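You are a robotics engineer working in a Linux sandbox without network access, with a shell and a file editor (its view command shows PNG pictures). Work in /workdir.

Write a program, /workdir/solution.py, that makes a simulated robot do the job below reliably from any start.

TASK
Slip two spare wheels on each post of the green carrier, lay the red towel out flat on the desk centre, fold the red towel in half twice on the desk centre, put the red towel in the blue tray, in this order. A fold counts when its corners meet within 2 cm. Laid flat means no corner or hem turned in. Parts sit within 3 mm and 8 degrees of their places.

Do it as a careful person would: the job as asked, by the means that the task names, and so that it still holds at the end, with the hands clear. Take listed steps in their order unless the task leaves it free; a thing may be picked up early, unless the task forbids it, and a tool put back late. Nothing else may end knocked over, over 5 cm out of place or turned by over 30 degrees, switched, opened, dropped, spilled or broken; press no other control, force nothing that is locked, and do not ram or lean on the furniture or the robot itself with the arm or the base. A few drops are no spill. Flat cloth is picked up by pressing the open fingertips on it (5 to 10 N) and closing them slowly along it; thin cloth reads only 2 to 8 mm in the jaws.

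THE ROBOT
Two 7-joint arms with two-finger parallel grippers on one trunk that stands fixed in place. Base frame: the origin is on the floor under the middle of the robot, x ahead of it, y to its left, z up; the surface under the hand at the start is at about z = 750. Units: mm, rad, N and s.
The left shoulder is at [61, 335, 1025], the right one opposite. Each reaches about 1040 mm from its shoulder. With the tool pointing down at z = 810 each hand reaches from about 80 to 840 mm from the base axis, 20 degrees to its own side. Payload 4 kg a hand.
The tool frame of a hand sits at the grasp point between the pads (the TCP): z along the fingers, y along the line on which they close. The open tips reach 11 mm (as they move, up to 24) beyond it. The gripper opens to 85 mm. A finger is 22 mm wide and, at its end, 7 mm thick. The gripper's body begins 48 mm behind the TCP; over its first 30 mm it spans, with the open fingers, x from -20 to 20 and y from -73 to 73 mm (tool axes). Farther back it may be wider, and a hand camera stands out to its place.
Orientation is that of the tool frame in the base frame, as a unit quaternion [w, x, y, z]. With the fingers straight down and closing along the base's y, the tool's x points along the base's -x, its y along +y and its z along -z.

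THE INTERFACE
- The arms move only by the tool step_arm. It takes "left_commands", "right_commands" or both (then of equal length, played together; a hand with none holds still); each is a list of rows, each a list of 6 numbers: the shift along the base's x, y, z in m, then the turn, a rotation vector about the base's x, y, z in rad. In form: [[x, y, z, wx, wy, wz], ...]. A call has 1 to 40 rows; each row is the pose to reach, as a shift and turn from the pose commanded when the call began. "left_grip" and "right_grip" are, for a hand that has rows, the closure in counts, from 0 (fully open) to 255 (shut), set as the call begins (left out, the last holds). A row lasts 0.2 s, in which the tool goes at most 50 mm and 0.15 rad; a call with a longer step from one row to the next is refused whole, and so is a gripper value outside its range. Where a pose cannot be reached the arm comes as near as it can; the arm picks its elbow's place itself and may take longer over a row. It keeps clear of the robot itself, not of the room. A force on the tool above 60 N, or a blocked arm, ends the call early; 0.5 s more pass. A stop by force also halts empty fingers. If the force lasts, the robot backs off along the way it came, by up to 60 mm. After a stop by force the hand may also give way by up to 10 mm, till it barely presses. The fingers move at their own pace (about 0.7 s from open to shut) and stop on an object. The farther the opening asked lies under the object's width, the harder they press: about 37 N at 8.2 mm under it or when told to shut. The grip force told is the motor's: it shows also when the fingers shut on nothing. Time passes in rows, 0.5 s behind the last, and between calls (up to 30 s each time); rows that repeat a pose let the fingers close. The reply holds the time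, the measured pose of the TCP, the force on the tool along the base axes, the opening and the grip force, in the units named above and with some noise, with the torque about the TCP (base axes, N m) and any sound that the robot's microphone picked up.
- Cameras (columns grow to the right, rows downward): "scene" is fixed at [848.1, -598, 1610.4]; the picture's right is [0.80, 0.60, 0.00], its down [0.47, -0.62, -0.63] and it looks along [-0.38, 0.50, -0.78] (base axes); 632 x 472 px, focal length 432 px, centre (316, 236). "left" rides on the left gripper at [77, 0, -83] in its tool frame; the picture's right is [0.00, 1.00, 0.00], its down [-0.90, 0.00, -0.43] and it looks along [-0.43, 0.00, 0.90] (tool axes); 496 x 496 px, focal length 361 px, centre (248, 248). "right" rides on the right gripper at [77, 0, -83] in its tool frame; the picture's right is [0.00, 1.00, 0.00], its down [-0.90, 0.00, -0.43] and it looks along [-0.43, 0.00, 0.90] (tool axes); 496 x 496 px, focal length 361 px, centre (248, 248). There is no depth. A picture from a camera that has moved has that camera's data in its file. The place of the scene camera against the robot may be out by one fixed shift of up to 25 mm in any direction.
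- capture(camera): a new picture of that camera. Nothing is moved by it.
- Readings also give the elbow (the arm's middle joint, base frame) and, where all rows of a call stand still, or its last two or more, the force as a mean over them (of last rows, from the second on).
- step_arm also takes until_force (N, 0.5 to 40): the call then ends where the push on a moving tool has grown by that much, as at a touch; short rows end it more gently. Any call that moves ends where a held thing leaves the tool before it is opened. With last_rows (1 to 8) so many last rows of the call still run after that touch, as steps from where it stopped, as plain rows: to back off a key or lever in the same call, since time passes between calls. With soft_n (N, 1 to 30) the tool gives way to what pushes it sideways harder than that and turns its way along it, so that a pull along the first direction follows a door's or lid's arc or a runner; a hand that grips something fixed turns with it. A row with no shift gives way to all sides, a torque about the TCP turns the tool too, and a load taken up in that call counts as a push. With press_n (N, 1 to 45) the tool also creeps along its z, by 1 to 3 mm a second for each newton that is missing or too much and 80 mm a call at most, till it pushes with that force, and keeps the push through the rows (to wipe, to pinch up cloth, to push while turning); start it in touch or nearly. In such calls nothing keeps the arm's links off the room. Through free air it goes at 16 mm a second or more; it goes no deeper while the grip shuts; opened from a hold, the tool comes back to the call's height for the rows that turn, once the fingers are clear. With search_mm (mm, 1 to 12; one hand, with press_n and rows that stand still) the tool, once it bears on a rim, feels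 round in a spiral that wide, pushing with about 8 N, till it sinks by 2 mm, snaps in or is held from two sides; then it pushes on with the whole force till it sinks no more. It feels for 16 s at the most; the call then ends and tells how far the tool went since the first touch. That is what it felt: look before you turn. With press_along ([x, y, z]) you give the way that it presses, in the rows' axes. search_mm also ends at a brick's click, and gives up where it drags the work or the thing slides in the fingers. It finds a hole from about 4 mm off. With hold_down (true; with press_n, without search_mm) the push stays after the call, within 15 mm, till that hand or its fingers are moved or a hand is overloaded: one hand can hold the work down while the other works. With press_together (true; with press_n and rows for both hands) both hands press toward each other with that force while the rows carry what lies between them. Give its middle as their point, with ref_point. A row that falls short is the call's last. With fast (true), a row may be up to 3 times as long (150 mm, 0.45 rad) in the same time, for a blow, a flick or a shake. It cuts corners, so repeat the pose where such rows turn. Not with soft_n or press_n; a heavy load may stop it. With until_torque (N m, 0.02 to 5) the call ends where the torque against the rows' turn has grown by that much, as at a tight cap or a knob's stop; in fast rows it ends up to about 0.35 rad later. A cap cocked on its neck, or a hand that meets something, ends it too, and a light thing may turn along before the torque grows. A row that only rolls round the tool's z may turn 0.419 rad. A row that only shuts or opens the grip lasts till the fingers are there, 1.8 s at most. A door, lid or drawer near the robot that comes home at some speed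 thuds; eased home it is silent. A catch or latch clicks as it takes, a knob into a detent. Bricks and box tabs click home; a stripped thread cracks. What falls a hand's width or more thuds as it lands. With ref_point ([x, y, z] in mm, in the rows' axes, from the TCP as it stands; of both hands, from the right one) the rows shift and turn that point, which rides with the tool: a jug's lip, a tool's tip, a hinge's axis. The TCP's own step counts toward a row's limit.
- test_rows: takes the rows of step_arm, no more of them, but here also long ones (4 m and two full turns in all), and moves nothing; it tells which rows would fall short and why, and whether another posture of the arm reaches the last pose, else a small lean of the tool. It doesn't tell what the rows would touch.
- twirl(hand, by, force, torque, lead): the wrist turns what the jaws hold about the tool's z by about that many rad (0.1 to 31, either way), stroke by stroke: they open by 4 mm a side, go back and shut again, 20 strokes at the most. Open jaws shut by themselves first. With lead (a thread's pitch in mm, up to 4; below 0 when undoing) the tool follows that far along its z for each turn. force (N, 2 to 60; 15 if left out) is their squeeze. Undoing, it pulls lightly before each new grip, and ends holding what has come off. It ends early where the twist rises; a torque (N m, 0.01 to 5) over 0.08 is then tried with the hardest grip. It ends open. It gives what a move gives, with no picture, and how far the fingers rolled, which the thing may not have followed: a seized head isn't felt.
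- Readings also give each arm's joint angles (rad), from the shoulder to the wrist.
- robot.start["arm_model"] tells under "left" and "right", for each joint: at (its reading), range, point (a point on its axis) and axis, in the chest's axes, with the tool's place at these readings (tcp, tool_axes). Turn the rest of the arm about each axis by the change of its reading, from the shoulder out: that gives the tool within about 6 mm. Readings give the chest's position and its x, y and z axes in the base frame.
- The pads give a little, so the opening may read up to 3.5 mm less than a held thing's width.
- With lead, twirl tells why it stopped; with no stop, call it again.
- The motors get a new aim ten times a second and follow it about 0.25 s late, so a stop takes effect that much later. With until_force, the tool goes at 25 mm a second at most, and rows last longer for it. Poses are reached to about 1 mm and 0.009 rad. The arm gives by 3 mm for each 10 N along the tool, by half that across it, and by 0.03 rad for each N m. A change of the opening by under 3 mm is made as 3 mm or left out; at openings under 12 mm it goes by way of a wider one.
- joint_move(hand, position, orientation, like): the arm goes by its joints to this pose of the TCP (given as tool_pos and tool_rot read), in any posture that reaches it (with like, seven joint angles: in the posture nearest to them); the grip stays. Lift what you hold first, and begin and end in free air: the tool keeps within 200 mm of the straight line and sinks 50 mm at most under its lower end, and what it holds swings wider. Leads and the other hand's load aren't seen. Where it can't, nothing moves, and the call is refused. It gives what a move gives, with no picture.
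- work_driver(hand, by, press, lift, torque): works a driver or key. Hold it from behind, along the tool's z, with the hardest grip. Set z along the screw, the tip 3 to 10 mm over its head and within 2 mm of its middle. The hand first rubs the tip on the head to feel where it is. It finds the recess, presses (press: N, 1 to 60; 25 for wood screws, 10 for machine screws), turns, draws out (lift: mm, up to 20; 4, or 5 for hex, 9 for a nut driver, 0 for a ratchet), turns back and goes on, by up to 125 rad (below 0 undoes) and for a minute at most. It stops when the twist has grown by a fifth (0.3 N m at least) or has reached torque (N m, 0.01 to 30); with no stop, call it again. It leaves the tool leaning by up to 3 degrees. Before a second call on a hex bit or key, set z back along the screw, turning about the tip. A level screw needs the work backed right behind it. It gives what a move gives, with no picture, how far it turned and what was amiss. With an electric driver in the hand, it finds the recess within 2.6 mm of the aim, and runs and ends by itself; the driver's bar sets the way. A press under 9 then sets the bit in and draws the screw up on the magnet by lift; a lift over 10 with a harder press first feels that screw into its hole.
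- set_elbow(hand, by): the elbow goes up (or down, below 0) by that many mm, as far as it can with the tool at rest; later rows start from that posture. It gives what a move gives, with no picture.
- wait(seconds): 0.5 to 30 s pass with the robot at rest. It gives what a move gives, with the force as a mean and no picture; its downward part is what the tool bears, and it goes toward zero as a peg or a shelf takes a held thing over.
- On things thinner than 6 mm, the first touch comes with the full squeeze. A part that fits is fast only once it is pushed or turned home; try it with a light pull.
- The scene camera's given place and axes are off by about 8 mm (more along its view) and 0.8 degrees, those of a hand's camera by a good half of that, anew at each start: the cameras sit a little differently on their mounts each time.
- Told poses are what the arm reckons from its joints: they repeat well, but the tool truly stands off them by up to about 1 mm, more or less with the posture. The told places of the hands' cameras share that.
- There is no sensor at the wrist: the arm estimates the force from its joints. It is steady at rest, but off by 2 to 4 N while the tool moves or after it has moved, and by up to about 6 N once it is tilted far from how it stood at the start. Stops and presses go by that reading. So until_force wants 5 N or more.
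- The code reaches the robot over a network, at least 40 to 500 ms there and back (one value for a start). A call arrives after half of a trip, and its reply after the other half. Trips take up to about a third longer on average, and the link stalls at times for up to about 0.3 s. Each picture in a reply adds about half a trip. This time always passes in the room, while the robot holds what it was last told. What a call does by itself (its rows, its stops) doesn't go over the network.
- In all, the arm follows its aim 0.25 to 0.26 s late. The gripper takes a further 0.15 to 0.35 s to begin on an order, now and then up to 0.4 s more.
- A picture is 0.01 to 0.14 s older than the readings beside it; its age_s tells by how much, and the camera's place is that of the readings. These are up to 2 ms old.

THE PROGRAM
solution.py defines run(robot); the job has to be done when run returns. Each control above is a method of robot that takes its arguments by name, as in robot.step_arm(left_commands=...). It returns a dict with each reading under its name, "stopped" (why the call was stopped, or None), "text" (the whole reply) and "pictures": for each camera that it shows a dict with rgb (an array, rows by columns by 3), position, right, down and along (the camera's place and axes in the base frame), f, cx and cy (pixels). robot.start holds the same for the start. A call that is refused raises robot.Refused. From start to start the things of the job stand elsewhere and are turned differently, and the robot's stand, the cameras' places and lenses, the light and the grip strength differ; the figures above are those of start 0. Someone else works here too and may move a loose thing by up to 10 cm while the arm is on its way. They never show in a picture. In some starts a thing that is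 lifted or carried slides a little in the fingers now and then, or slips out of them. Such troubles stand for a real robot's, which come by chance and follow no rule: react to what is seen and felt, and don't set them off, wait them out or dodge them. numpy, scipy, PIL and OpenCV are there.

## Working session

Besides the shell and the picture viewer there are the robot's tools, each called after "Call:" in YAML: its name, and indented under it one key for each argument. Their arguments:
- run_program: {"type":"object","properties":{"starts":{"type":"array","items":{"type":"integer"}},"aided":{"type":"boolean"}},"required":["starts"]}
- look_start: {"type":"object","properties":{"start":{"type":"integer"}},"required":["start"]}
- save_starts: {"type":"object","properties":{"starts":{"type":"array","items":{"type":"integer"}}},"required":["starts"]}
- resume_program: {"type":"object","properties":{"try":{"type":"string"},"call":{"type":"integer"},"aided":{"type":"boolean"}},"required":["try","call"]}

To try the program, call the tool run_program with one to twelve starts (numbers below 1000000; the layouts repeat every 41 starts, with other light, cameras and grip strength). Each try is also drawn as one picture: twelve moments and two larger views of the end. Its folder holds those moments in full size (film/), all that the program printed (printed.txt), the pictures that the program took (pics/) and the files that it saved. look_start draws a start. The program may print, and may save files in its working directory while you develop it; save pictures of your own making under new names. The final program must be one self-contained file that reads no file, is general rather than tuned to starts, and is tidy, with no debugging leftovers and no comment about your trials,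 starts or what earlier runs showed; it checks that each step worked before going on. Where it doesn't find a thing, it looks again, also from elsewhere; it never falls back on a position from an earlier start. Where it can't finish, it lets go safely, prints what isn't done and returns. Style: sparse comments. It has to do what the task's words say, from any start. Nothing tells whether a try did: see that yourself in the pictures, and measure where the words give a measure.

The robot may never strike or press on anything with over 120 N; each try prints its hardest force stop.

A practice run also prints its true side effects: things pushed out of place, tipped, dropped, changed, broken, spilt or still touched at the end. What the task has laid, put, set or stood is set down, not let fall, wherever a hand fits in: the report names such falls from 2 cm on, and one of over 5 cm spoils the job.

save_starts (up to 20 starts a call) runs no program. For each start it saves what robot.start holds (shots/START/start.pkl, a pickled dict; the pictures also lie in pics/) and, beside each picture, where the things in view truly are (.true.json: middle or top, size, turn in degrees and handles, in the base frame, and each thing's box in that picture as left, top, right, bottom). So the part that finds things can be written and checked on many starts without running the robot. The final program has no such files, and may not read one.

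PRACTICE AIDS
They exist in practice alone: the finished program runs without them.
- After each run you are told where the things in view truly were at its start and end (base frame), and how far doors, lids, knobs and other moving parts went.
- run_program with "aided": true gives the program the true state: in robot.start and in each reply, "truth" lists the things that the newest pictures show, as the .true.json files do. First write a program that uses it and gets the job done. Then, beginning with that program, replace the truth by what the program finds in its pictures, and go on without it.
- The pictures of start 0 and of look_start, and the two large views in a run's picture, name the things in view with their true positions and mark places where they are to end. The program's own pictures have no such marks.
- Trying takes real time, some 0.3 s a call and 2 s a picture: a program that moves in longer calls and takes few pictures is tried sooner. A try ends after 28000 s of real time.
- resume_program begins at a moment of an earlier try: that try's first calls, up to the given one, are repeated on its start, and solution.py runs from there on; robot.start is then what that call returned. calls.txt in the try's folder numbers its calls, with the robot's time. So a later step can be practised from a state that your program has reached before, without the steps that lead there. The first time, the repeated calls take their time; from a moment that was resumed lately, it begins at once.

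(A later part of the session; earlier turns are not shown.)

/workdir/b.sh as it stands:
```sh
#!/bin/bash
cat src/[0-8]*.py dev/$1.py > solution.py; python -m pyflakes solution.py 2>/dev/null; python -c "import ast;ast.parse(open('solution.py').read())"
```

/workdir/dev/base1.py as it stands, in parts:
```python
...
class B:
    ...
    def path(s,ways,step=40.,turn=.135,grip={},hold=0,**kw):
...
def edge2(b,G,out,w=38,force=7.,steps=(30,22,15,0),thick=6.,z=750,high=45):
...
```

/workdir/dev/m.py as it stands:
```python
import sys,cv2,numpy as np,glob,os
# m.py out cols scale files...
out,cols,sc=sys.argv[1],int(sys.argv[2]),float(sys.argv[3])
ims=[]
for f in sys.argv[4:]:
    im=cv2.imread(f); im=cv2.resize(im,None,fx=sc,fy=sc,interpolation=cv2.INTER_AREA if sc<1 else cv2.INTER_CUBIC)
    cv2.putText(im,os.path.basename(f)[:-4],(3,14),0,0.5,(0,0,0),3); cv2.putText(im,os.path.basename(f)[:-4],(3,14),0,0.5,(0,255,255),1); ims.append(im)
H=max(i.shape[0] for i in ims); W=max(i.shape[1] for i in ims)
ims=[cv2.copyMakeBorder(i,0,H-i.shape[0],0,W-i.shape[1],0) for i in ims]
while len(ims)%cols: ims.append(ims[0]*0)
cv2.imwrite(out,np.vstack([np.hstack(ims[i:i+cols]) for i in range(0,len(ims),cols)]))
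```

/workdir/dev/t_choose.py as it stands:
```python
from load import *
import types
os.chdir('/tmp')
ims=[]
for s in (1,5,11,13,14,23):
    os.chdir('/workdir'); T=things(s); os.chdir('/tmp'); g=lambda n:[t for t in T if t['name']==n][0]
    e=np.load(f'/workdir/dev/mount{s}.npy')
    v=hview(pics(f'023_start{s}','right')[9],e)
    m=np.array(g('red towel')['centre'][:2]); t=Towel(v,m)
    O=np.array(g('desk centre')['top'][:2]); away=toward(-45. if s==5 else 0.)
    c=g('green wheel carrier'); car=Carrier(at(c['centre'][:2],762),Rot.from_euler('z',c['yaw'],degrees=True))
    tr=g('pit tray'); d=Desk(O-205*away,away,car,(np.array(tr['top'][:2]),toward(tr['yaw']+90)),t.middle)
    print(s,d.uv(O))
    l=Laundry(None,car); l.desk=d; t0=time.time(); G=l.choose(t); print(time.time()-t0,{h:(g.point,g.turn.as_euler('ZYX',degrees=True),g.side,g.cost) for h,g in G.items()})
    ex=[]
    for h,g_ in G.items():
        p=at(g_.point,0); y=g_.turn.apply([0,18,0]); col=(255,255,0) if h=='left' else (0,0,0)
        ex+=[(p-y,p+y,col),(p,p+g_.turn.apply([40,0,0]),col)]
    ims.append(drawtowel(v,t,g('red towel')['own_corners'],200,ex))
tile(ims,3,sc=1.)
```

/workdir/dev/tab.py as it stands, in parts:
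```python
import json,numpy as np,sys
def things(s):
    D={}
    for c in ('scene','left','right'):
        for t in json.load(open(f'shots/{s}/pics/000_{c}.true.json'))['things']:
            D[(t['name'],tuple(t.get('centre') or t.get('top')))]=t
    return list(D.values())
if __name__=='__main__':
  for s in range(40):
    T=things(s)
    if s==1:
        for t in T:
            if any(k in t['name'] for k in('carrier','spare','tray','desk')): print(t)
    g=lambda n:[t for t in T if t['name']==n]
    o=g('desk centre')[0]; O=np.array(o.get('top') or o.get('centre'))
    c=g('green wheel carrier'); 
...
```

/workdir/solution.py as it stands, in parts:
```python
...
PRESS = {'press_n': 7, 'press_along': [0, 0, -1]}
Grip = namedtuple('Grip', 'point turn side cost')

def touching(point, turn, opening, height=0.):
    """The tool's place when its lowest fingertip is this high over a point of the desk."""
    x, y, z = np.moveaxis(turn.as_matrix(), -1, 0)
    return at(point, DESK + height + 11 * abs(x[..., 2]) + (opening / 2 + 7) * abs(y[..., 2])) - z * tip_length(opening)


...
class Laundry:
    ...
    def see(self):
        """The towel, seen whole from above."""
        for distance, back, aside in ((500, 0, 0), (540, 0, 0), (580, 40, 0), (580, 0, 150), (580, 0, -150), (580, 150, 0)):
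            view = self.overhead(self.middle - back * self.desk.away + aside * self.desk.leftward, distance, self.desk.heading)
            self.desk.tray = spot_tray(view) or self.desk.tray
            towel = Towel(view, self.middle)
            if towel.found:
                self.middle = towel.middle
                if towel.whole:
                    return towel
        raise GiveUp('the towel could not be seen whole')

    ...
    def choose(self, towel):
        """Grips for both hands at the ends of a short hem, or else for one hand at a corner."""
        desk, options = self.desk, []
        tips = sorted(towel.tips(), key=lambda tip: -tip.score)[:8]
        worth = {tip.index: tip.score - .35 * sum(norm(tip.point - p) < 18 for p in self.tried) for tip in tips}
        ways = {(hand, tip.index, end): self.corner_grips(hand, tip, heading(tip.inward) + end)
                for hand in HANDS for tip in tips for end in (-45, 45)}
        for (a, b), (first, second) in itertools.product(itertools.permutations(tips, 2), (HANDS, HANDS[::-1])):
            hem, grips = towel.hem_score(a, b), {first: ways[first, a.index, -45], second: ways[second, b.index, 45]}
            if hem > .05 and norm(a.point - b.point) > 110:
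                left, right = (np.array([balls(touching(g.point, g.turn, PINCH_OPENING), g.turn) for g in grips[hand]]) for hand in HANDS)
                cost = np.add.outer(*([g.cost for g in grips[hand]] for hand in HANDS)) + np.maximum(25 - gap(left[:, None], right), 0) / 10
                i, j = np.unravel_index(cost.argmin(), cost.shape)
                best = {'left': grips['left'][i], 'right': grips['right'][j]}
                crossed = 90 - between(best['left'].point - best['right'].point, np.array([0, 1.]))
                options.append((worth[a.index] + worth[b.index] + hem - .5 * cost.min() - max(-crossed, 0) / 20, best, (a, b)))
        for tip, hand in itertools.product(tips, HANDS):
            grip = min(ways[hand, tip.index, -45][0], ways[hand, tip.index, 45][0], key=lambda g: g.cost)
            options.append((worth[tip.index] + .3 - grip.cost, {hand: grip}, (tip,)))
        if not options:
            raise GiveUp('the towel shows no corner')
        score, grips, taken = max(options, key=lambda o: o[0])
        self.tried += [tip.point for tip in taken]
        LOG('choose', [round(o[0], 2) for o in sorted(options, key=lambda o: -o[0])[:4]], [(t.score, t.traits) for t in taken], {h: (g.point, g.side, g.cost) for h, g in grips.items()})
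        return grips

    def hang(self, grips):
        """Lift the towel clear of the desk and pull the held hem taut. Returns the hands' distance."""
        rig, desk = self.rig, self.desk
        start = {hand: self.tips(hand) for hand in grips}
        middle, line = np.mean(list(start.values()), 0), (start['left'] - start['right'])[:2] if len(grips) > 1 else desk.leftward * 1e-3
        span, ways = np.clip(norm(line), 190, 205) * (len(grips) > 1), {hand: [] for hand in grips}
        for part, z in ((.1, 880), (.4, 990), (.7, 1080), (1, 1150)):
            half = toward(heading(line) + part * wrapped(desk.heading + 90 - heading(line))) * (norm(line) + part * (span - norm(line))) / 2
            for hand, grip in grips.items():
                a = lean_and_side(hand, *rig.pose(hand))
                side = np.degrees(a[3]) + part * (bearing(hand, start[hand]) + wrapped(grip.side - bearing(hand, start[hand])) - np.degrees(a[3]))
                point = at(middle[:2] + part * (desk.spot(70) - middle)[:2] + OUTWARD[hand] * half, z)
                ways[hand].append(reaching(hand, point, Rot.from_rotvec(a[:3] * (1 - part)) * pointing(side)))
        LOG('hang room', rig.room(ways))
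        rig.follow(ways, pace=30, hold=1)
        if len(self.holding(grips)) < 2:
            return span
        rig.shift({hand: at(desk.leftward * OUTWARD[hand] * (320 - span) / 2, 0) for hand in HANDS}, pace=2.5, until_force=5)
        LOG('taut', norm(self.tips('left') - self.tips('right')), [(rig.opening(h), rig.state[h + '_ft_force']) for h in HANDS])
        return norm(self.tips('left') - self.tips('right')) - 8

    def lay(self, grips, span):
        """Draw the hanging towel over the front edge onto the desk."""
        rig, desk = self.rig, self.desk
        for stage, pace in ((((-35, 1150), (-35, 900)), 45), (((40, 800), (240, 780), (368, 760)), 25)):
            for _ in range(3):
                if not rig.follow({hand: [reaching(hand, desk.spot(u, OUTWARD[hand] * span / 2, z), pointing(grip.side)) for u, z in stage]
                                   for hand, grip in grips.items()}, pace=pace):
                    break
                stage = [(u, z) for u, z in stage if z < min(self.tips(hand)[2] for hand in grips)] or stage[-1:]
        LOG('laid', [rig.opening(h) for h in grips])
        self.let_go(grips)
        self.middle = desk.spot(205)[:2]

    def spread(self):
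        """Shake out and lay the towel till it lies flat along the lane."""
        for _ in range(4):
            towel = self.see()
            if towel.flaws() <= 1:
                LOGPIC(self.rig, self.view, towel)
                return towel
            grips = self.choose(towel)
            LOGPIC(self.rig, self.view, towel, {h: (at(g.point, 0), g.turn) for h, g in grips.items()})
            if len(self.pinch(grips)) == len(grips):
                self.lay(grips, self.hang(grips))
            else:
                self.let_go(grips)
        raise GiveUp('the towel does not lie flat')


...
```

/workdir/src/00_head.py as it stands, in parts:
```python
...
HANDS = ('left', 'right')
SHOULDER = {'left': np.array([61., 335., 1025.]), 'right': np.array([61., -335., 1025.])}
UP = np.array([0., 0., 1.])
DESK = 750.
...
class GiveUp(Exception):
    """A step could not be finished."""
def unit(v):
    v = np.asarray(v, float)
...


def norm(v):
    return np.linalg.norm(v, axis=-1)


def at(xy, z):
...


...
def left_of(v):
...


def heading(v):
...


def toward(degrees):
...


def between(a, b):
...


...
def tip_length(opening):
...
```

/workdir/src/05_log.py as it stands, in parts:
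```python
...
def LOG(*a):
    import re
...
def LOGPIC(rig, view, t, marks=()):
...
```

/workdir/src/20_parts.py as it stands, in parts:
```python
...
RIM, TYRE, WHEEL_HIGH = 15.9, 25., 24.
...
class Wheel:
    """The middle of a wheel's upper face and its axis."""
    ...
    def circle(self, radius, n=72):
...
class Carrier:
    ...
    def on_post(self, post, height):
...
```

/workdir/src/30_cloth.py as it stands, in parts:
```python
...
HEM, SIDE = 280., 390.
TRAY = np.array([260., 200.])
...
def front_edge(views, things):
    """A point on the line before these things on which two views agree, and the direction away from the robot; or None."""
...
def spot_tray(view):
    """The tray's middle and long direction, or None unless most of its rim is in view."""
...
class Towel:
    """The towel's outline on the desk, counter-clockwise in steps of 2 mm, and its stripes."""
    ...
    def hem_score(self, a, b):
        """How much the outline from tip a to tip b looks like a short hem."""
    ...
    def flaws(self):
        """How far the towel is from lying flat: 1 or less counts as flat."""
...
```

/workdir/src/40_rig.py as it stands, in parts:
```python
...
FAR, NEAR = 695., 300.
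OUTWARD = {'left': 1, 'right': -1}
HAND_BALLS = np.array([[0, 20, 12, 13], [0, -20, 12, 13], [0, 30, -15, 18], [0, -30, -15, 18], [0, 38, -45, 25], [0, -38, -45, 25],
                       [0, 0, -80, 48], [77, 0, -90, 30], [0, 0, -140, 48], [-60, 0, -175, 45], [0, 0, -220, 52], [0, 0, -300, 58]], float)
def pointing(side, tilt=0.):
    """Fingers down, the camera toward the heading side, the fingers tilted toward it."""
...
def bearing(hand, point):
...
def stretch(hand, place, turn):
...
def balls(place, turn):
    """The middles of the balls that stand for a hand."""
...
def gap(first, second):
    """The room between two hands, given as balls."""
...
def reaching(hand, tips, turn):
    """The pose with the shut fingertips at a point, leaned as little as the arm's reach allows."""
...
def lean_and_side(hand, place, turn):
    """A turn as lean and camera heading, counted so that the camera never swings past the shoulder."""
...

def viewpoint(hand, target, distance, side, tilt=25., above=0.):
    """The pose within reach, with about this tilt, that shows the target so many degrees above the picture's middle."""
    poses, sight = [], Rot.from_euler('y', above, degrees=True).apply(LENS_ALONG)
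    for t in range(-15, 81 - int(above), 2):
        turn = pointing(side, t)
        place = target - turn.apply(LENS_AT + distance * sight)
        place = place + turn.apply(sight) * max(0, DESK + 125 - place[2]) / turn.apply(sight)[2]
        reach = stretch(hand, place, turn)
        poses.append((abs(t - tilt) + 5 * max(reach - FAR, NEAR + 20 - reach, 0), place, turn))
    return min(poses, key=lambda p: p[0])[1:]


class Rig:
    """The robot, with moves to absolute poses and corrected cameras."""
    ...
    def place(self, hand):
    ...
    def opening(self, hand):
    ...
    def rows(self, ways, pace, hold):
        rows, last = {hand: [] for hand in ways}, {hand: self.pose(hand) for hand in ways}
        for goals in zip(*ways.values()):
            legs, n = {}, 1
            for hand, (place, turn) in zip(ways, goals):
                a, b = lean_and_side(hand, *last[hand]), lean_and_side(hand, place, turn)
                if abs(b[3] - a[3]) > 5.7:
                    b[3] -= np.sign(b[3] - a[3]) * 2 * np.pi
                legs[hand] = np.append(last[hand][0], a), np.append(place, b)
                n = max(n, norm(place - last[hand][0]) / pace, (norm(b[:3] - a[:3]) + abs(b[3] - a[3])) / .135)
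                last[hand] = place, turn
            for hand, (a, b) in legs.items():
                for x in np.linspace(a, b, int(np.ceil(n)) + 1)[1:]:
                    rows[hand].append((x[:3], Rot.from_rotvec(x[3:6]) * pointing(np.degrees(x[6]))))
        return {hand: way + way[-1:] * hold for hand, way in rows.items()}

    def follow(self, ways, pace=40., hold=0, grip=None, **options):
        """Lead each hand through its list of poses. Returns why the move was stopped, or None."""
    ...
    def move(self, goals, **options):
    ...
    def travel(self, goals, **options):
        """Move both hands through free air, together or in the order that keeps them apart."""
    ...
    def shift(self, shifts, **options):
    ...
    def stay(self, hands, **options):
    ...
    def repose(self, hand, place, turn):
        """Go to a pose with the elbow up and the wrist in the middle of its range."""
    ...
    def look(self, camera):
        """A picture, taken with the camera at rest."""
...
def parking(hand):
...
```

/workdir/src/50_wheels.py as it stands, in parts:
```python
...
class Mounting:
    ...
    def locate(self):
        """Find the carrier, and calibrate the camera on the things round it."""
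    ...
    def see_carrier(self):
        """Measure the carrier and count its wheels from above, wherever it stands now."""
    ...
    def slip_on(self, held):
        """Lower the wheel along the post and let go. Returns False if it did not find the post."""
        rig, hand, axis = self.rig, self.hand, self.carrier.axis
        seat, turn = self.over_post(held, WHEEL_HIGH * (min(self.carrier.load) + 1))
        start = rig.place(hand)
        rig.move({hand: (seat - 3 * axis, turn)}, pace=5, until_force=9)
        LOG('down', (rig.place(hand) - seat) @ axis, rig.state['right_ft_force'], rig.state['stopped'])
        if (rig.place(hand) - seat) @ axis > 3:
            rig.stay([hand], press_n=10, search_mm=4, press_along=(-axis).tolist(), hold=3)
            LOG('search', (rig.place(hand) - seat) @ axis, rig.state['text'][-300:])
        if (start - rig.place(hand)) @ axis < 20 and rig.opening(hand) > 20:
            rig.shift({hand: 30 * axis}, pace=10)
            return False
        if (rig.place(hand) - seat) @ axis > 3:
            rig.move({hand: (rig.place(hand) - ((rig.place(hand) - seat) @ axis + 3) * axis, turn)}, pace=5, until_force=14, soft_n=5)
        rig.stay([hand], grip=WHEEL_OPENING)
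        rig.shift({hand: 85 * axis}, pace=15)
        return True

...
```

View /workdir/v/a.png

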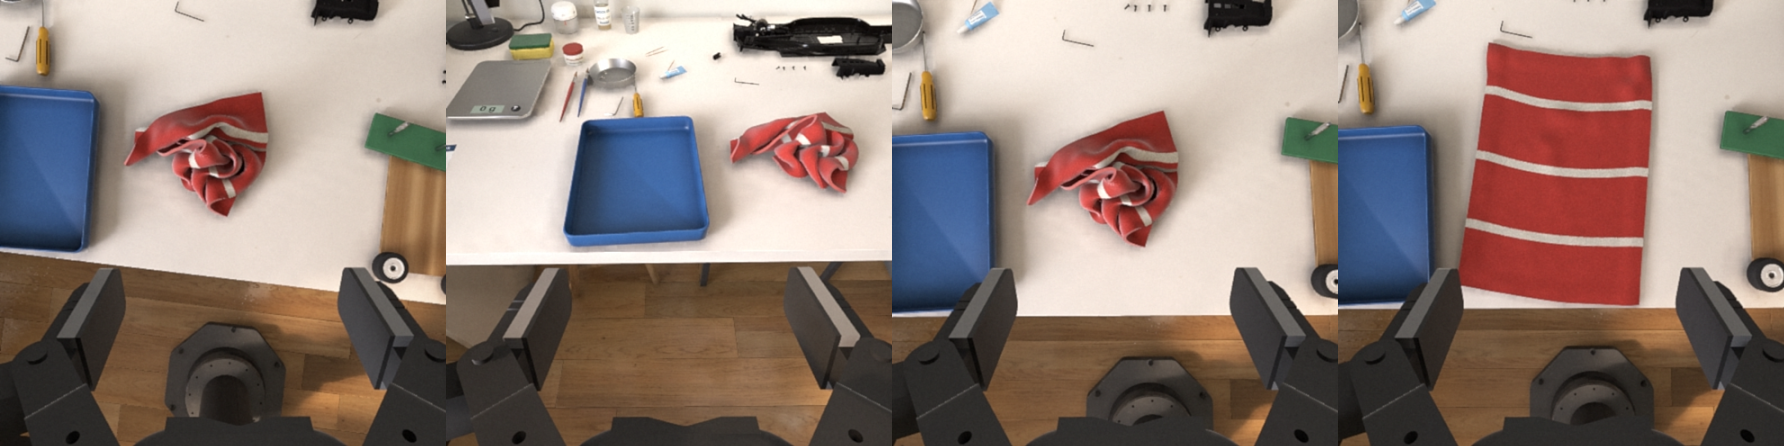

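```bash
cd /workdir && cat > src/60_towel.py <<'E'
# ---------------------------------------------------------------- handling the towel

PINCH_OPENING = 36.
PRESS = {'press_n': 7, 'press_along': [0, 0, -1]}
Grip = namedtuple('Grip', 'point turn side cost')


def touching(point, turn, opening, height=0.):
    """The tool's place when its lowest fingertip is this high over a point of the desk."""
    x, y, z = np.moveaxis(turn.as_matrix(), -1, 0)
    return at(point, DESK + height + 11 * abs(x[..., 2]) + (opening / 2 + 7) * abs(y[..., 2])) - z * tip_length(opening)


def leaning(direction, degrees):
    """The turn that makes fingers which point down lean toward a direction."""
    return Rot.from_rotvec(-np.radians(degrees) * at(left_of(direction), 0))


def wrapped(degrees):
    return (degrees + 180) % 360 - 180


class Desk:
    """The desk's free lane: u runs from the front edge away from the robot, v to the left of the lane's middle."""

    def __init__(self, edge, away, carrier, heap):
        self.origin, self.away, self.leftward, self.heading = edge, away, left_of(away), heading(away)
        self.carrier, self.heap, self.tray = carrier, heap, None

    def put_tray(self, middle, along):
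        self.tray = middle, along * np.sign(along @ self.away)
        right, left = self.uv(self.carrier.corners())[:, 1].max(), self.uv(self.tray_rim())[:, 1].min()
        centre = np.median([right + 240, left - 215, self.uv(self.heap)[1] - 10])
        self.origin = self.spot(0, np.clip(centre, right + 190, left - 180) if left - right > 370 else (left + right) / 2)[:2]

    def spot(self, u, v=0., z=DESK):
        return at(self.origin + u * self.away + v * self.leftward, z)

    def uv(self, points):
        return (np.asarray(points)[..., :2] - self.origin) @ np.array([self.away, self.leftward]).T

    def tray_rim(self):
        middle, along = self.tray
        corners = middle + np.array([[1, 1], [-1, 1], [-1, -1], [1, -1], [1, 1]]) * (TRAY / 2 + 2) @ [along, left_of(along)]
        return at(np.concatenate([np.linspace(a, b, 32) for a, b in zip(corners, corners[1:])]), DESK + 30)

    def obstacles(self):
        stacks = [Wheel(self.carrier.on_post(post, h), UP).circle(TYRE)[::4] for post in (0, 1) for h in (10, 35, 60)]
        return np.concatenate([self.tray_rim(), self.tray_rim() - 18 * UP, self.carrier.corners(), *stacks])

    def sorted(self, corners):
        """Four corners as [[near left, near right], [far left, far right]]."""
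        pairs = corners[np.argsort(corners @ self.away)].reshape(2, 2, 2)
        return np.array([pair[np.argsort(-pair @ self.leftward)] for pair in pairs])


class Laundry:
    def __init__(self, rig, carrier):
        self.rig, self.carrier = rig, carrier
        self.desk, self.middle, self.view, self.missed = None, None, None, []

    def overhead(self, target, distance, side=None):
        side = bearing('right', target) if side is None else side
        self.rig.travel({'left': parking('left'), 'right': viewpoint('right', at(target, DESK), distance, side, 25, 8)}, grip=85, hold=2)
        self.view = self.rig.look('right')
        return self.view

    def survey(self):
        """Find the towel and the desk's front edge."""
        away, views = unit(self.carrier.top[:2]), []
        self.middle, whole = self.carrier.top[:2] + 300 * left_of(away) - 80 * away, False
        for back, aside in ((90, 0), (0, 60), (150, -60), (50, 200), (0, -160), (200, 100), (-120, 0)):
            away = unit(self.middle)
            views.append(self.overhead(self.middle - back * away + aside * left_of(away), 540, heading(away)))
            towel = Towel(views[-1], self.middle)
            if towel.found and not whole:
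                self.middle, whole = towel.middle, towel.whole
            edge = whole and front_edge(views, np.array([self.middle, self.carrier.top[:2]]))
            LOG('survey', edge, whole, self.middle)
            if edge:
                self.desk = Desk(*edge, self.carrier, self.middle)
                return
        raise GiveUp("the desk's edge was not found" if whole else 'the towel was not found')

    def find_tray(self, insist=True):
        desk = self.desk
        guess = desk.tray[0] if desk.tray else desk.spot(140, desk.uv(desk.heap)[1] + 320)[:2]
        for ahead, aside in ((0, 0), (0, 110), (0, -110), (120, 0), (-100, 0), (0, 240))[:6 if insist else 1]:
            tray = spot_tray(self.overhead(guess + ahead * desk.away + aside * desk.leftward, 540))
            if tray:
                desk.put_tray(*tray)
                LOG('tray', tray, 'desk', desk.heading, desk.spot(205))
                return
        if insist:
            raise GiveUp('the tray was not found')

    def see(self):
        """The towel, seen whole from above."""
        for distance, back, aside in ((500, 0, 0), (540, 0, 0), (580, 40, 0), (580, 0, 150), (580, 0, -150), (580, 150, 0)):
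            view = self.overhead(self.middle - back * self.desk.away + aside * self.desk.leftward, distance, self.desk.heading)
            towel = Towel(view, self.middle)
            if towel.found:
                self.middle = towel.middle
                if towel.whole:
                    return towel
        raise GiveUp('the towel could not be seen whole')

    def pinch(self, grips, opening=PINCH_OPENING, steps=(26, 16, 0), thick=0., outward=np.zeros(2)):
        """Press the open fingertips on the cloth and close them. At a thick edge the hand rolls, so that both tips bear."""
        def rolled(hand, width):
            return leaning(outward, np.degrees(np.arcsin(thick / (max(width, 13) + 7)))) * grips[hand][1]

        def poses(height):
            return {hand: (touching(grips[hand][0], rolled(hand, opening), opening, height), rolled(hand, opening)) for hand in grips}

        rig = self.rig
        rig.travel({**{hand: parking(hand) for hand in HANDS}, **poses(110)}, grip=opening)
        rig.move(poses(30), pace=25)
        rig.move(poses(6), pace=5, hold=1, until_force=10)
        rig.stay(grips, hold=5, **PRESS)
        for width in steps:
            rig.move({hand: (rig.place(hand), rolled(hand, width)) for hand in grips}, hold=2, grip=width, **PRESS)
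        LOG('pinch', {hand: (grips[hand][0], self.tips(hand), rig.opening(hand)) for hand in grips})
        rig.shift({hand: 26 * UP for hand in grips}, pace=13)
        LOG('pinched', {hand: rig.opening(hand) for hand in grips})
        held = self.holding(grips)
        if len(held) < len(grips):
            self.missed += [grips[hand][0] for hand in grips if hand not in held]
            rig.shift({hand: -18 * UP for hand in grips}, pace=10)
            self.let_go(grips)
        return len(held) == len(grips)

    def holding(self, hands):
        return [hand for hand in hands if 1.2 < self.rig.opening(hand) < 30]

    def tips(self, hand):
        return self.rig.place(hand) + self.rig.turn(hand).apply(24 * UP)

    def carry(self, ways, pace):
        """Lead the fingertips through lists of (point, turn). Returns whether all hands still hold the cloth."""
        poses = {hand: [reaching(hand, *step) for step in way] for hand, way in ways.items()}
        LOG('room', self.rig.room(poses))
        for _ in range(3):
            if not self.rig.follow(poses, pace=pace):
                break
            hand = next(iter(poses))
            done = np.argmin([norm(self.rig.place(hand) - place) for place, _ in poses[hand]])
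            poses = {hand: way[done:] for hand, way in poses.items()}
        return len(self.holding(ways)) == len(ways)

    def let_go(self, hands, opening=40, away=np.zeros(2)):
        self.rig.stay(hands, grip=opening)
        self.carry({hand: [(self.tips(hand) + at(away, z), self.rig.turn(hand)) for z in (45, 100)] for hand in hands}, 25)

    def corner_grips(self, hand, tip, first):
        """The best ways to take a tip; first tells whether the hem follows it counter-clockwise."""
        desk, sign = self.desk, OUTWARD[hand]
        swings, tilts, deeper = (a.ravel() for a in np.meshgrid(np.arange(-90, 136, 15), np.arange(-20, 61, 10), (0, 12, 30)))
        sides = heading(tip.inward) + 15 * np.round((bearing(hand, tip.point) + sign * swings - heading(tip.inward)) / 15)
        turns = Rot.from_euler('ZYX', np.stack([sides, -tilts, 180 + 0 * tilts], 1), degrees=True)
        facing, misses = toward(sides) @ tip.inward, sum(norm(tip.point - p) < 45 for p in self.missed)
        points = tip.point + tip.inward * (16 + 13 * abs(facing) + deeper + 6 * misses)[:, None]
        points += toward(sides) * (np.clip(tilts / 15, -1, 1) * np.where(tilts * facing > 0, 9, 4))[:, None]
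        places = touching(points, turns, PINCH_OPENING)
        reach = stretch(hand, places, turns)
        room = (norm(balls(places, turns)[:, :, None] - desk.obstacles()) - HAND_BALLS[:, 3:]).min((1, 2))
        final = sign * wrapped(sides - heading(tip.inward) + (45 if first else -45) - sign * 90)
        eased = np.clip(final, *((75, 100) if first == (hand == 'left') else (-10, 100)))
        outer = desk.uv(points)[:, 0] - 20 * abs(toward(sides + 90) @ desk.away)
        cost = (abs(tilts) / 80 + deeper / 40 + abs(final - eased) / 70 + 2.5 * np.maximum(abs(facing) - .75, 0) + 9 * (room < 4)
                + np.maximum(12 - room, 0) / 16 + np.maximum(np.maximum(reach - FAR + 8, NEAR - reach), 0) / 8 + np.maximum(-outer, 0) / 10)
        return [Grip(points[i], turns[i], desk.heading + sign * eased[i], cost[i]) for i in np.argsort(cost)[:40]]

    def choose(self, towel):
        """Grips for both hands at the ends of a short hem, or else for one hand at a corner."""
        tips, options = sorted(towel.tips(), key=lambda tip: -tip.score)[:7], []
        worth = {tip.index: tip.score - .15 * sum(norm(tip.point - p) < 45 for p in self.missed) ** 2 for tip in tips}
        ways = {(hand, tip.index, first): self.corner_grips(hand, tip, first) for hand in HANDS for tip in tips for first in (True, False)}
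        for (a, b), (first, second) in itertools.product(itertools.permutations(tips, 2), (HANDS, HANDS[::-1])):
            hem, grips = towel.hem_score(a, b), {first: ways[first, a.index, True], second: ways[second, b.index, False]}
            if hem > .05 and norm(a.point - b.point) > 110:
                left, right = (np.array([balls(touching(g.point, g.turn, PINCH_OPENING), g.turn) for g in grips[hand]]) for hand in HANDS)
                cost = np.add.outer(*([g.cost for g in grips[hand]] for hand in HANDS)) + np.maximum(20 - gap(left[:, None], right), 0) / 6
                i, j = np.unravel_index(cost.argmin(), cost.shape)
                best = {'left': grips['left'][i], 'right': grips['right'][j]}
                crossed = max(between(best['left'].point - best['right'].point, toward(90)) - 90, 0)
                options.append((worth[a.index] + worth[b.index] + hem - .5 * cost.min() - crossed / 20, best))
        for tip, hand in itertools.product(tips, HANDS):
            grip = min(ways[hand, tip.index, True][0], ways[hand, tip.index, False][0], key=lambda g: g.cost)
            options.append((worth[tip.index] + .3 - grip.cost, {hand: grip}))
        score, grips = max(options, key=lambda o: o[0], default=(-9, None))
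        if score < -2:
            raise GiveUp('no corner of the towel can be taken')
        LOG('choose', [round(o[0], 2) for o in sorted(options, key=lambda o: -o[0])[:4]], {h: (g.point, g.turn.as_euler('ZYX', degrees=True)[:2], g.side, g.cost) for h, g in grips.items()})
        return grips

    def upright(self, hand, side):
        return leaning(self.desk.leftward, -7 * OUTWARD[hand]) * pointing(side)

    def hang(self, grips):
        """Lift the towel clear of the desk and pull the held hem taut. Returns the hands' distance."""
        rig, desk = self.rig, self.desk
        start = {hand: self.tips(hand)[:2] for hand in grips}
        middle, line = np.mean(list(start.values()), 0), start['left'] - start['right'] if len(grips) > 1 else np.zeros(2)
        span, ways = np.clip(norm(line), 185, 200) * (len(grips) > 1), {hand: [] for hand in grips}
        for part, z in ((.1, 880), (.4, 990), (.7, 1080), (1, 1150)):
            half = toward(heading(line) + part * wrapped(desk.heading + 90 - heading(line))) * (norm(line) + part * (span - norm(line))) / 2
            for hand, grip in grips.items():
                a, b = (lean_and_side(hand, rig.place(hand), turn) for turn in (rig.turn(hand), self.upright(hand, grip.side)))
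                point = middle + part * (desk.spot(70)[:2] - middle) + OUTWARD[hand] * half
                ways[hand].append((at(point, z), turn_of(a + part * (b - a))))
        if not self.carry(ways, 30) or len(grips) < 2:
            return span
        rig.stay(grips, hold=1)
        rig.shift({hand: at(desk.leftward * OUTWARD[hand] * (300 - span) / 2, 0) for hand in HANDS}, pace=2.5, until_force=5)
        LOG('taut', norm(self.tips('left') - self.tips('right')), [(rig.opening(h), rig.state[h + '_ft_force']) for h in HANDS])
        return norm(self.tips('left') - self.tips('right')) - 5

    def lay(self, grips, span):
        """Draw the hanging towel over the front edge onto the desk."""
        for stage, pace in ((((-35, 1150), (-35, 900)), 45), (((40, 800), (240, 780), (376, 761)), 25)):
            self.carry({hand: [(self.desk.spot(u, OUTWARD[hand] * span / 2, z), self.upright(hand, grip.side)) for u, z in stage]
                        for hand, grip in grips.items()}, pace)
        LOG('laid', [self.rig.opening(h) for h in grips])
        self.let_go(grips)
        self.middle, self.missed = self.desk.spot(205)[:2], []

    def well_placed(self, towel):
        near, far = self.desk.uv(self.desk.sorted(towel.corners()))
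        LOG('placed', near, far)
        return near[:, 0].min() > 7 and abs(heading((far - near).mean(0))) < 12 and norm(far - near).min() > 350 and abs(near + far)[:, 1].max() < 440

    def spread(self):
        """Hang and lay the towel till it lies flat along the lane."""
        for _ in range(7):
            towel = self.see()
            if towel.flaws() <= 1 and self.well_placed(towel):
                LOGPIC(self.rig, self.view, towel)
                return towel
            grips = self.choose(towel)
            LOGPIC(self.rig, self.view, towel, {h: (at(g.point, 0), g.turn) for h, g in grips.items()})
            if self.pinch(grips):
                self.lay(grips, self.hang(grips))
        raise GiveUp('the towel does not lie flat')

    def first_fold(self, towel):
        """Take the near corners, draw the towel nearer, and lay them on the far ones."""
        near, far = self.desk.sorted(towel.corners())
        along = unit((far - near).mean(0))
        length, across = (far - near).mean(0) @ along, left_of(along)
        grips = {hand: (corner + 14 * along - 16 * OUTWARD[hand] * across, pointing(heading(along) + 90 * OUTWARD[hand]))
                 for hand, corner in zip(HANDS, near)}
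        if not self.pinch(grips):
            return False
        pull, ways = np.clip(norm(far.mean(0)) - 690, 40, 175) * along, {}
        for (hand, (point, turn)), corner in zip(grips.items(), far):
            start = point - pull
            end = far.mean(0) + unit(far[0] - far[1]) * (OUTWARD[hand] * (norm(near[0] - near[1]) / 2 - 15) - 6) - 20 * along - pull
            turn = leaning(across, -5 * OUTWARD[hand]) * turn
            ways[hand] = [(at(start + part * (end - start), z), turn) for part, z in ((0, 786), (.225, 876), (.7, 856), (.915, 796), (1, 764))]
        LOG('fold1 expects far', far - pull)
        self.carry(ways, 28)
        self.let_go(grips, 26)
        self.middle = far.mean(0) - pull - length / 4 * along
        return True

    def second_fold(self, towel):
        """Take the left edge with one hand behind the other, and lay it on the right edge."""
        near, far = self.desk.sorted(towel.corners())
        along = unit((far - near).mean(0))
        outer, inner = sorted(HANDS, key=lambda hand: norm(self.middle - SHOULDER[hand][:2]))
        across, side = left_of(along), heading(along)
        tilt = next((t for t in range(20, 50, 2) if max(stretch(outer, at(p, 775), pointing(side, t)) for p in far) < FAR - 15), 50)
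        ends = {hand: [far[k] + back * unit(near[k] - far[k]) + inside * across for k, inside in ((0, -18), (1, 20))]
                for hand, back in ((outer, 8), (inner, 158))}
        turns = {outer: pointing(side, tilt), inner: pointing(side, tilt + 18)}
        if not self.pinch({hand: (ends[hand][0], turns[hand]) for hand in HANDS}, 38, (30, 22, 15, 0), 6, across):
            return False
        ways = {}
        for hand, (start, end) in ends.items():
            parts = np.linspace(.125, 1, 8)
            ways[hand] = [(at(start + (end - start) * (1 - np.cos(np.pi * p)) / 2, 757 + 21 * p + 80 * np.sin(np.pi * p)),
                           leaning(across, 8 * (1 + np.cos(np.pi * p))) * turns[hand]) for p in parts]
        self.carry(ways, 20)
        LOG('fold2 tips', {h: self.tips(h) for h in HANDS})
        self.let_go(HANDS, 40, -15 * across)
        self.middle = self.middle - HEM / 4 * across
        return True

    def stow(self, towel):
        """Take the folded towel by its spine and draw it into the tray, free edges first."""
        near, far = self.desk.sorted(towel.corners())
        along, (tray, lengthwise) = unit(far[0] - near[0]), self.desk.tray
        hand = min(HANDS, key=lambda h: norm(tray - SHOULDER[h][:2]))
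        point, across = (near[0] + far[0]) / 2 - 24 * left_of(along), left_of(lengthwise)
        tilt = next((t for t in range(0, 50, 2) if stretch(hand, at(point, 775), pointing(heading(along), t)) < FAR - 25), 50)
        if not self.pinch({hand: (point, pointing(heading(along), tilt))}, 56, (44, 32, 22, 0), 10, left_of(along)):
            return False
        def way(origin, steps):
            return {hand: [(at(origin + v * across, DESK + z), leaning(across, -lean) * pointing(heading(lengthwise))) for v, z, lean in steps]}
        self.carry(way(point, ((30, 60, 25), (60, 170, 40))), 25)
        self.carry(way(tray, ((-75, 180, 45),)), 25)
        self.carry(way(tray, ((-70, 130, 45), (-30, 95, 45), (20, 50, 40), (45, 25, 35))), 15)
        self.let_go([hand], 35, 20 * across)
        self.middle = tray
        return True

    def run(self):
        self.survey()
        self.find_tray()
        towel = self.spread()
        for step in (self.first_fold, self.second_fold, self.stow):
            for _ in range(3):
                done = step(towel)
                towel = self.see()
                LOGPIC(self.rig, self.view, towel)
                c = self.desk.sorted(towel.corners())
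                LOG(step.__name__, done, c.reshape(4, 2), norm(c[1] - c[0]), norm(c[:, 0] - c[:, 1]))
                if done:
                    break


E
python - <<'E'
s=open('/workdir/src/40_rig.py').read()
s=s.replace('''def viewpoint(''','''def turn_of(lean_and_side):
    return Rot.from_rotvec(lean_and_side[:3]) * pointing(np.degrees(lean_and_side[3]))


def viewpoint(''')
s=s.replace("rows[hand].append((x[:3], Rot.from_rotvec(x[3:6]) * pointing(np.degrees(x[6]))))","rows[hand].append((x[:3], turn_of(x[3:])))")
s=s.replace("HAND_BALLS = np.array([[0, 20, 12, 13],","HAND_BALLS = np.array([[0, 0, 12, 13], [0, 20, 12, 13],")
open('/workdir/src/40_rig.py','w').write(s)
E
cat > dev/r_towel.py <<'E'
def run(robot):
    rig = Rig(robot)
    rig.repose('left', *parking('left'))
    m = Mounting(rig)
    try:
        m.locate()
        m.see_carrier()
        Laundry(rig, m.carrier).run()
    except GiveUp as e:
        print('Not done:', e)
    print('END', rig.state['clock'])
E
sed -i 's/d=Desk(O-205\*away,away,car,(np.array(tr\[.top.\]\[:2\]),toward(tr\[.yaw.\]+90)),t.middle)/d=Desk(O-205*away,away,car,t.middle); d.put_tray(np.array(tr["top"][:2]),toward(tr["yaw"]+90))/' dev/t_choose.py; python dev/t_choose.py; python - <<'E'
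import sys; sys.path.insert(0,'/workdir/dev')
from load import *
for f,n in ((25,38),(15,38),(20,38),(30,48),(40,58),(20,45)):
    print(f,n,gap(balls(touching(np.array([680.,0]),pointing(0,f),38),pointing(0,f)),balls(touching(np.array([530.,0]),pointing(0,n),38),pointing(0,n))))
print(leaning(np.array([0,1.]),20).apply([0,0,-1]))
E
./b.sh r_towel
```

```text
1 [205.   -22.38]
1.1679952144622803 {'left': (array([762.37, 130.16]), array([ 25.75, -20.  , 180.  ]), np.float64(-10.0), np.float64(0.3214285714285714)), 'right': (array([784.7 , -82.74]), array([ -2.84, -20.  , 180.  ]), np.float64(10.0), np.float64(0.3214285714285714))}
5 [205.    12.81]
1.7303624153137207 {'left': (array([ 544.59, -371.48]), array([-22.35, -40.  , 180.  ]), np.float64(-55.0), np.float64(1.1128009790862308)), 'right': (array([ 478.44, -567.06]), array([-126.87,    0.  ,  180.  ]), np.float64(-135.0), np.float64(0.0))}
11 [205.   -42.11]
1.3739304542541504 {'left': (array([694.31, 236.5 ]), array([ 93.95,   0.  , 180.  ]), np.float64(0.0), np.float64(0.0)), 'right': (array([804.42,  56.14]), array([ 16.24, -30.  , 180.  ]), np.float64(0.0), np.float64(0.375))}
13 [205.   -29.07]
1.685636043548584 {'left': (array([726.42, 120.79]), array([ 52.39, -10.  , 180.  ]), np.float64(-10.0), np.float64(0.4107142857142857)), 'right': (array([873.25, -36.28]), array([ 28.23, -40.  , 180.  ]), np.float64(0.0), np.float64(0.5))}
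14 [205.   -17.74]
1.7283761501312256 {'left': (array([441.32,  -6.2 ]), array([ 89.04,   0.  , 180.  ]), np.float64(75.0), np.float64(0.0)), 'right': (array([ 479.29, -169.69]), array([ -86.31,   20.  , -180.  ]), np.float64(-90.0), np.float64(0.25))}
23 [205.    10.33]
1.1600921154022217 {'left': (array([534.6 , 117.02]), array([ 82.12, -10.  , 180.  ]), np.float64(15.0), np.float64(1.1650635094610962)), 'right': (array([660.64,  -7.99]), array([-68.2,   0. , 180. ]), np.float64(-90.0), np.float64(0.0))}
25 38 -49.313804128622664
15 38 -14.531053145903009
20 38 -31.92374353245159
30 48 -43.30695069770326
40 58 -40.2439399650481
20 45 -17.461289703055606
[ 0.    0.34 -0.94]
```

View /workdir/v/a.png

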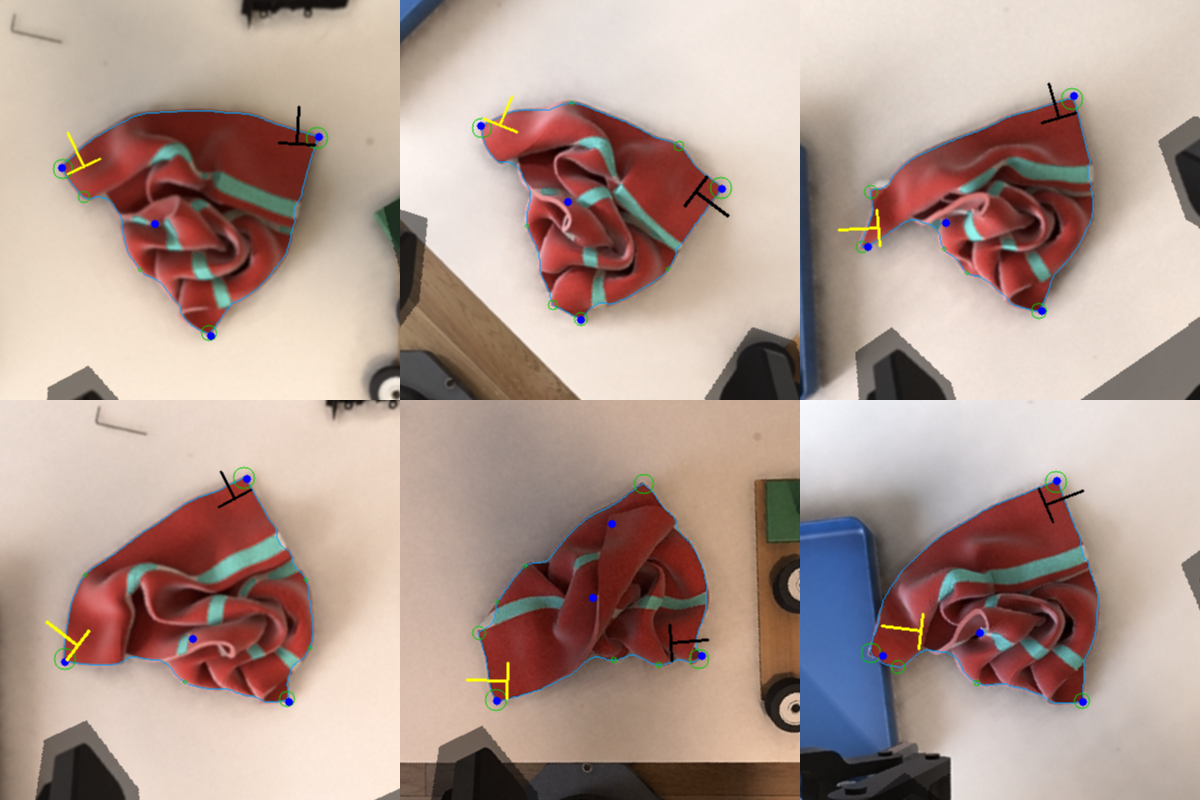

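```bash
cd /workdir && for r in runs/0{09,10,11,12,13,14,15,16,17,18,19,20,21,22}_start2; do echo $r $(grep -c "edge2(b,{h" $r/solution.py) $(grep -o "R={'left':down(180,[0-9]*[^}]*}" $r/solution.py | head -1) $(ls $r/film | tr '\n' ' '); done; r=$(grep -l "P={'left':np.array(\[x1-158" runs/*/solution.py | tail -1 | xargs dirname); echo $r; cat $r/printed.txt | cut -c1-220 | head -30; python dev/m.py v/a.png 3 1.0 $(ls $r/film/* | sed -n '3p;5p;6p;7p;8p;9p')
```

```text
runs/009_start2 0 00_28s.png 01_33s.png 02_34s.png 03_36s.png 04_38s.png 05_41s.png 06_41s.png 07_43s.png 08_45s.png 09_50s.png 10_50s.png 11_52s.png
runs/010_start2 0 00_28s.png 01_33s.png 02_41s.png 03_46s.png 04_52s.png 05_59s.png 06_59s.png 07_64s.png 08_68s.png 09_72s.png 10_81s.png 11_81s.png
runs/011_start2 0 00_52s.png 01_59s.png 02_65s.png 03_69s.png 04_73s.png 05_80s.png 06_80s.png 07_87s.png 08_97s.png 09_100s.png 10_106s.png 11_111s.png
runs/012_start2 0 R={'left':down(180,30),'right':down(180,5)} 00_52s.png 01_59s.png 02_65s.png 03_70s.png 04_76s.png 05_83s.png 06_91s.png 07_92s.png 08_93s.png 09_97s.png 10_103s.png 11_104s.png
runs/013_start2 0 R={'left':down(180,38,-12),'right':down(180,15,-12)} 00_52s.png 01_59s.png 02_65s.png 03_65s.png 04_70s.png 05_76s.png 06_83s.png 07_90s.png 08_95s.png 09_95s.png 10_101s.png 11_105s.png
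runs/014_start2 0 R={'left':down(180,38),'right':down(180,20)} 00_80s.png 01_80s.png 02_86s.png 03_86s.png 04_86s.png 05_93s.png 06_93s.png 07_98s.png 08_98s.png 09_98s.png 10_104s.png 11_104s.png
runs/015_start2 0 00_80s.png 01_85s.png 02_85s.png 03_91s.png 04_97s.png 05_97s.png 06_103s.png 07_103s.png 08_109s.png 09_115s.png 10_115s.png 11_119s.png
runs/016_start2 0 R={'left':down(180,38),'right':down(180,20)} 00_80s.png 01_80s.png 02_85s.png 03_85s.png 04_92s.png 05_92s.png 06_98s.png 07_98s.png 08_104s.png 09_104s.png 10_107s.png 11_107s.png
runs/017_start2 0 R={'left':down(180,38),'right':down(180,15)} 00_80s.png 01_86s.png 02_86s.png 03_91s.png 04_91s.png 05_100s.png 06_100s.png 07_105s.png 08_105s.png 09_111s.png 10_111s.png 11_112s.png
runs/018_start2 0 R={'left':down(180,10),'right':down(180,32)} 00_52s.png 01_57s.png 02_57s.png 03_63s.png 04_63s.png 05_70s.png 06_70s.png 07_80s.png 08_80s.png 09_88s.png 10_88s.png 11_88s.png
runs/019_start2 0 00_52s.png 01_57s.png 02_63s.png 03_80s.png 04_88s.png 05_93s.png 06_99s.png 07_107s.png 08_107s.png 09_119s.png 10_126s.png 11_127s.png
runs/020_start2 0 00_80s.png 01_85s.png 02_85s.png 03_91s.png 04_97s.png 05_97s.png 06_103s.png 07_103s.png 08_109s.png 09_117s.png 10_117s.png 11_118s.png
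runs/021_start2 1 R={'left':down(180,38),'right':down(180,25)} 00_80s.png 01_85s.png 02_85s.png 03_90s.png 04_90s.png 05_97s.png 06_97s.png 07_102s.png 08_102s.png 09_108s.png 10_108s.png 11_108s.png
runs/022_start2 1 00_80s.png 01_85s.png 02_90s.png 03_97s.png 04_102s.png 05_108s.png 06_121s.png 07_128s.png 08_129s.png 09_131s.png 10_139s.png 11_141s.png
runs/021_start2
TOWEL [[711.0, 105.0, 759.0], [717.0, -168.0, 764.0], [713.0, -167.0, 753.0], [713.0, 107.0, 753.0]] open 0.52 top 767.0 sides [273.1  11.7 274.    6.6] {'centre': [623.0, -34.0, 756.0]}
move 2s clk 83.5 err 0.8  ('l', [540.6, 92.7, 821.4], [-2.4, 0.3, -0.2], 38.9) ('r', [694.8, 92.2, 823.3], [-3.8, 0.4, -2.0], 39.2)
move 2s clk 84.7 err 0.7  ('l', [541.0, 92.7, 781.7], [-1.9, 0.7, 0.4], 38.9) ('r', [695.1, 92.4, 782.1], [-1.2, 0.0, -2.1], 39.2)
move 5s clk 86.6 err 4.7  ('l', [541.0, 92.4, 778.0], [-3.2, 1.0, 7.6], 38.9) ('r', [695.8, 92.9, 778.0], [-3.6, -0.5, 6.8], 40.0)
move 3s clk 87.9 err 1.9  ('l', [541.0, 94.0, 778.3], [-2.0, 1.9, 5.1], 31.0) ('r', [695.9, 94.6, 778.8], [-2.9, 0.7, 6.9], 30.2)
move 4s clk 89.7 err 1.9  ('l', [541.5, 94.1, 778.6], [-1.8, 2.2, 7.2], 23.8) ('r', [695.5, 96.3, 779.6], [-3.3, 2.6, 6.9], 24.8)
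move 3s clk 91.0 err 0.7  ('l', [541.8, 93.8, 779.0], [-1.6, 2.3, 7.8], 20.5) ('r', [695.0, 96.7, 779.8], [-4.6, 2.5, 7.6], 19.1)
move 7s clk 92.8 err 2.9  ('l', [541.9, 91.0, 779.9], [-0.6, -0.1, 6.3], 11.5) ('r', [695.4, 96.0, 779.2], [-3.7, 2.4, 7.1], 13.0)
TOWEL [[713.0, 98.0, 767.0], [722.0, -157.0, 764.0], [718.0, -156.0, 753.0], [711.0, 98.0, 752.0]] open 0.49 top 774.0 sides [255.2  11.7 254.1  15.1] {'centre': [625.0, -24.0, 756.0]}
move 18s clk 96.9 err 10.7  ('l', [540.4, -55.6, 859.0], [-2.3, 0.9, 0.2], 8.3) ('r', [698.8, -61.4, 856.5], [-2.4, 0.5, -0.6], 13.0)
TOWEL [[715.0, -57.0, 843.0], [717.0, -155.0, 764.0], [713.0, -154.0, 753.0], [712.0, -53.0, 827.0]] open 0.29 top 849.0 sides [125.9  11.7 125.2  16.8] {'centre': [623.0, -69.0, 779.0]}
move 6s clk 99.4 err 8.3  ('l', [537.3, -126.0, 796.3], [-0.7, -0.5, 5.4], 8.6) ('r', [696.1, -130.2, 793.8], [-1.3, 1.0, 2.9], 13.0)
TOWEL [[712.0, -125.0, 780.0], [719.0, -147.0, 761.0], [714.0, -147.0, 753.0], [707.0, -118.0, 766.0]] open 0.23 top 788.0 sides [29.9  9.4 32.5 16.4] {'centre': [620.0, -96.0, 764.0]}
move 7s clk 102.3 err 10.3  ('l', [537.7, -126.8, 797.1], [-1.3, 0.3, 0.5], 40.7) ('r', [695.2, -129.4, 791.3], [0.0, 0.4, 0.3], 40.7)
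TOWEL [[713.0, -141.0, 786.0], [719.0, -137.0, 760.0], [713.0, -136.0, 753.0], [706.0, -106.0, 768.0]] open 0.25 top 803.0 sides [27.   9.3 34.3 40. ] {'centre': [619.0, -91.0, 765.0]}
move 3s clk 104.7 err 9.8  ('l', [536.6, -139.6, 851.7], [-1.4, 0.2, 0.5], 40.7) ('r', [695.7, -143.8, 851.7], [-1.1, 0.5, -1.4], 40.7)
move 2s clk 108.0 err 10.3  ('l', [448.9, 332.6, 995.1], [1.2, -1.0, 0.4], 84.2) ('r', [519.3, -42.9, 1090.1], [-1.6, 0.5, -0.7], 85.3)
TOWEL [[713.0, -159.0, 773.0], [720.0, -138.0, 759.0], [715.0, -137.0, 753.0], [713.0, -143.0, 786.0]] open 0.27 top 787.0 sides [26.2  7.9 33.6 20.6] {'centre': [619.0, -93.0, 764.0]}
```

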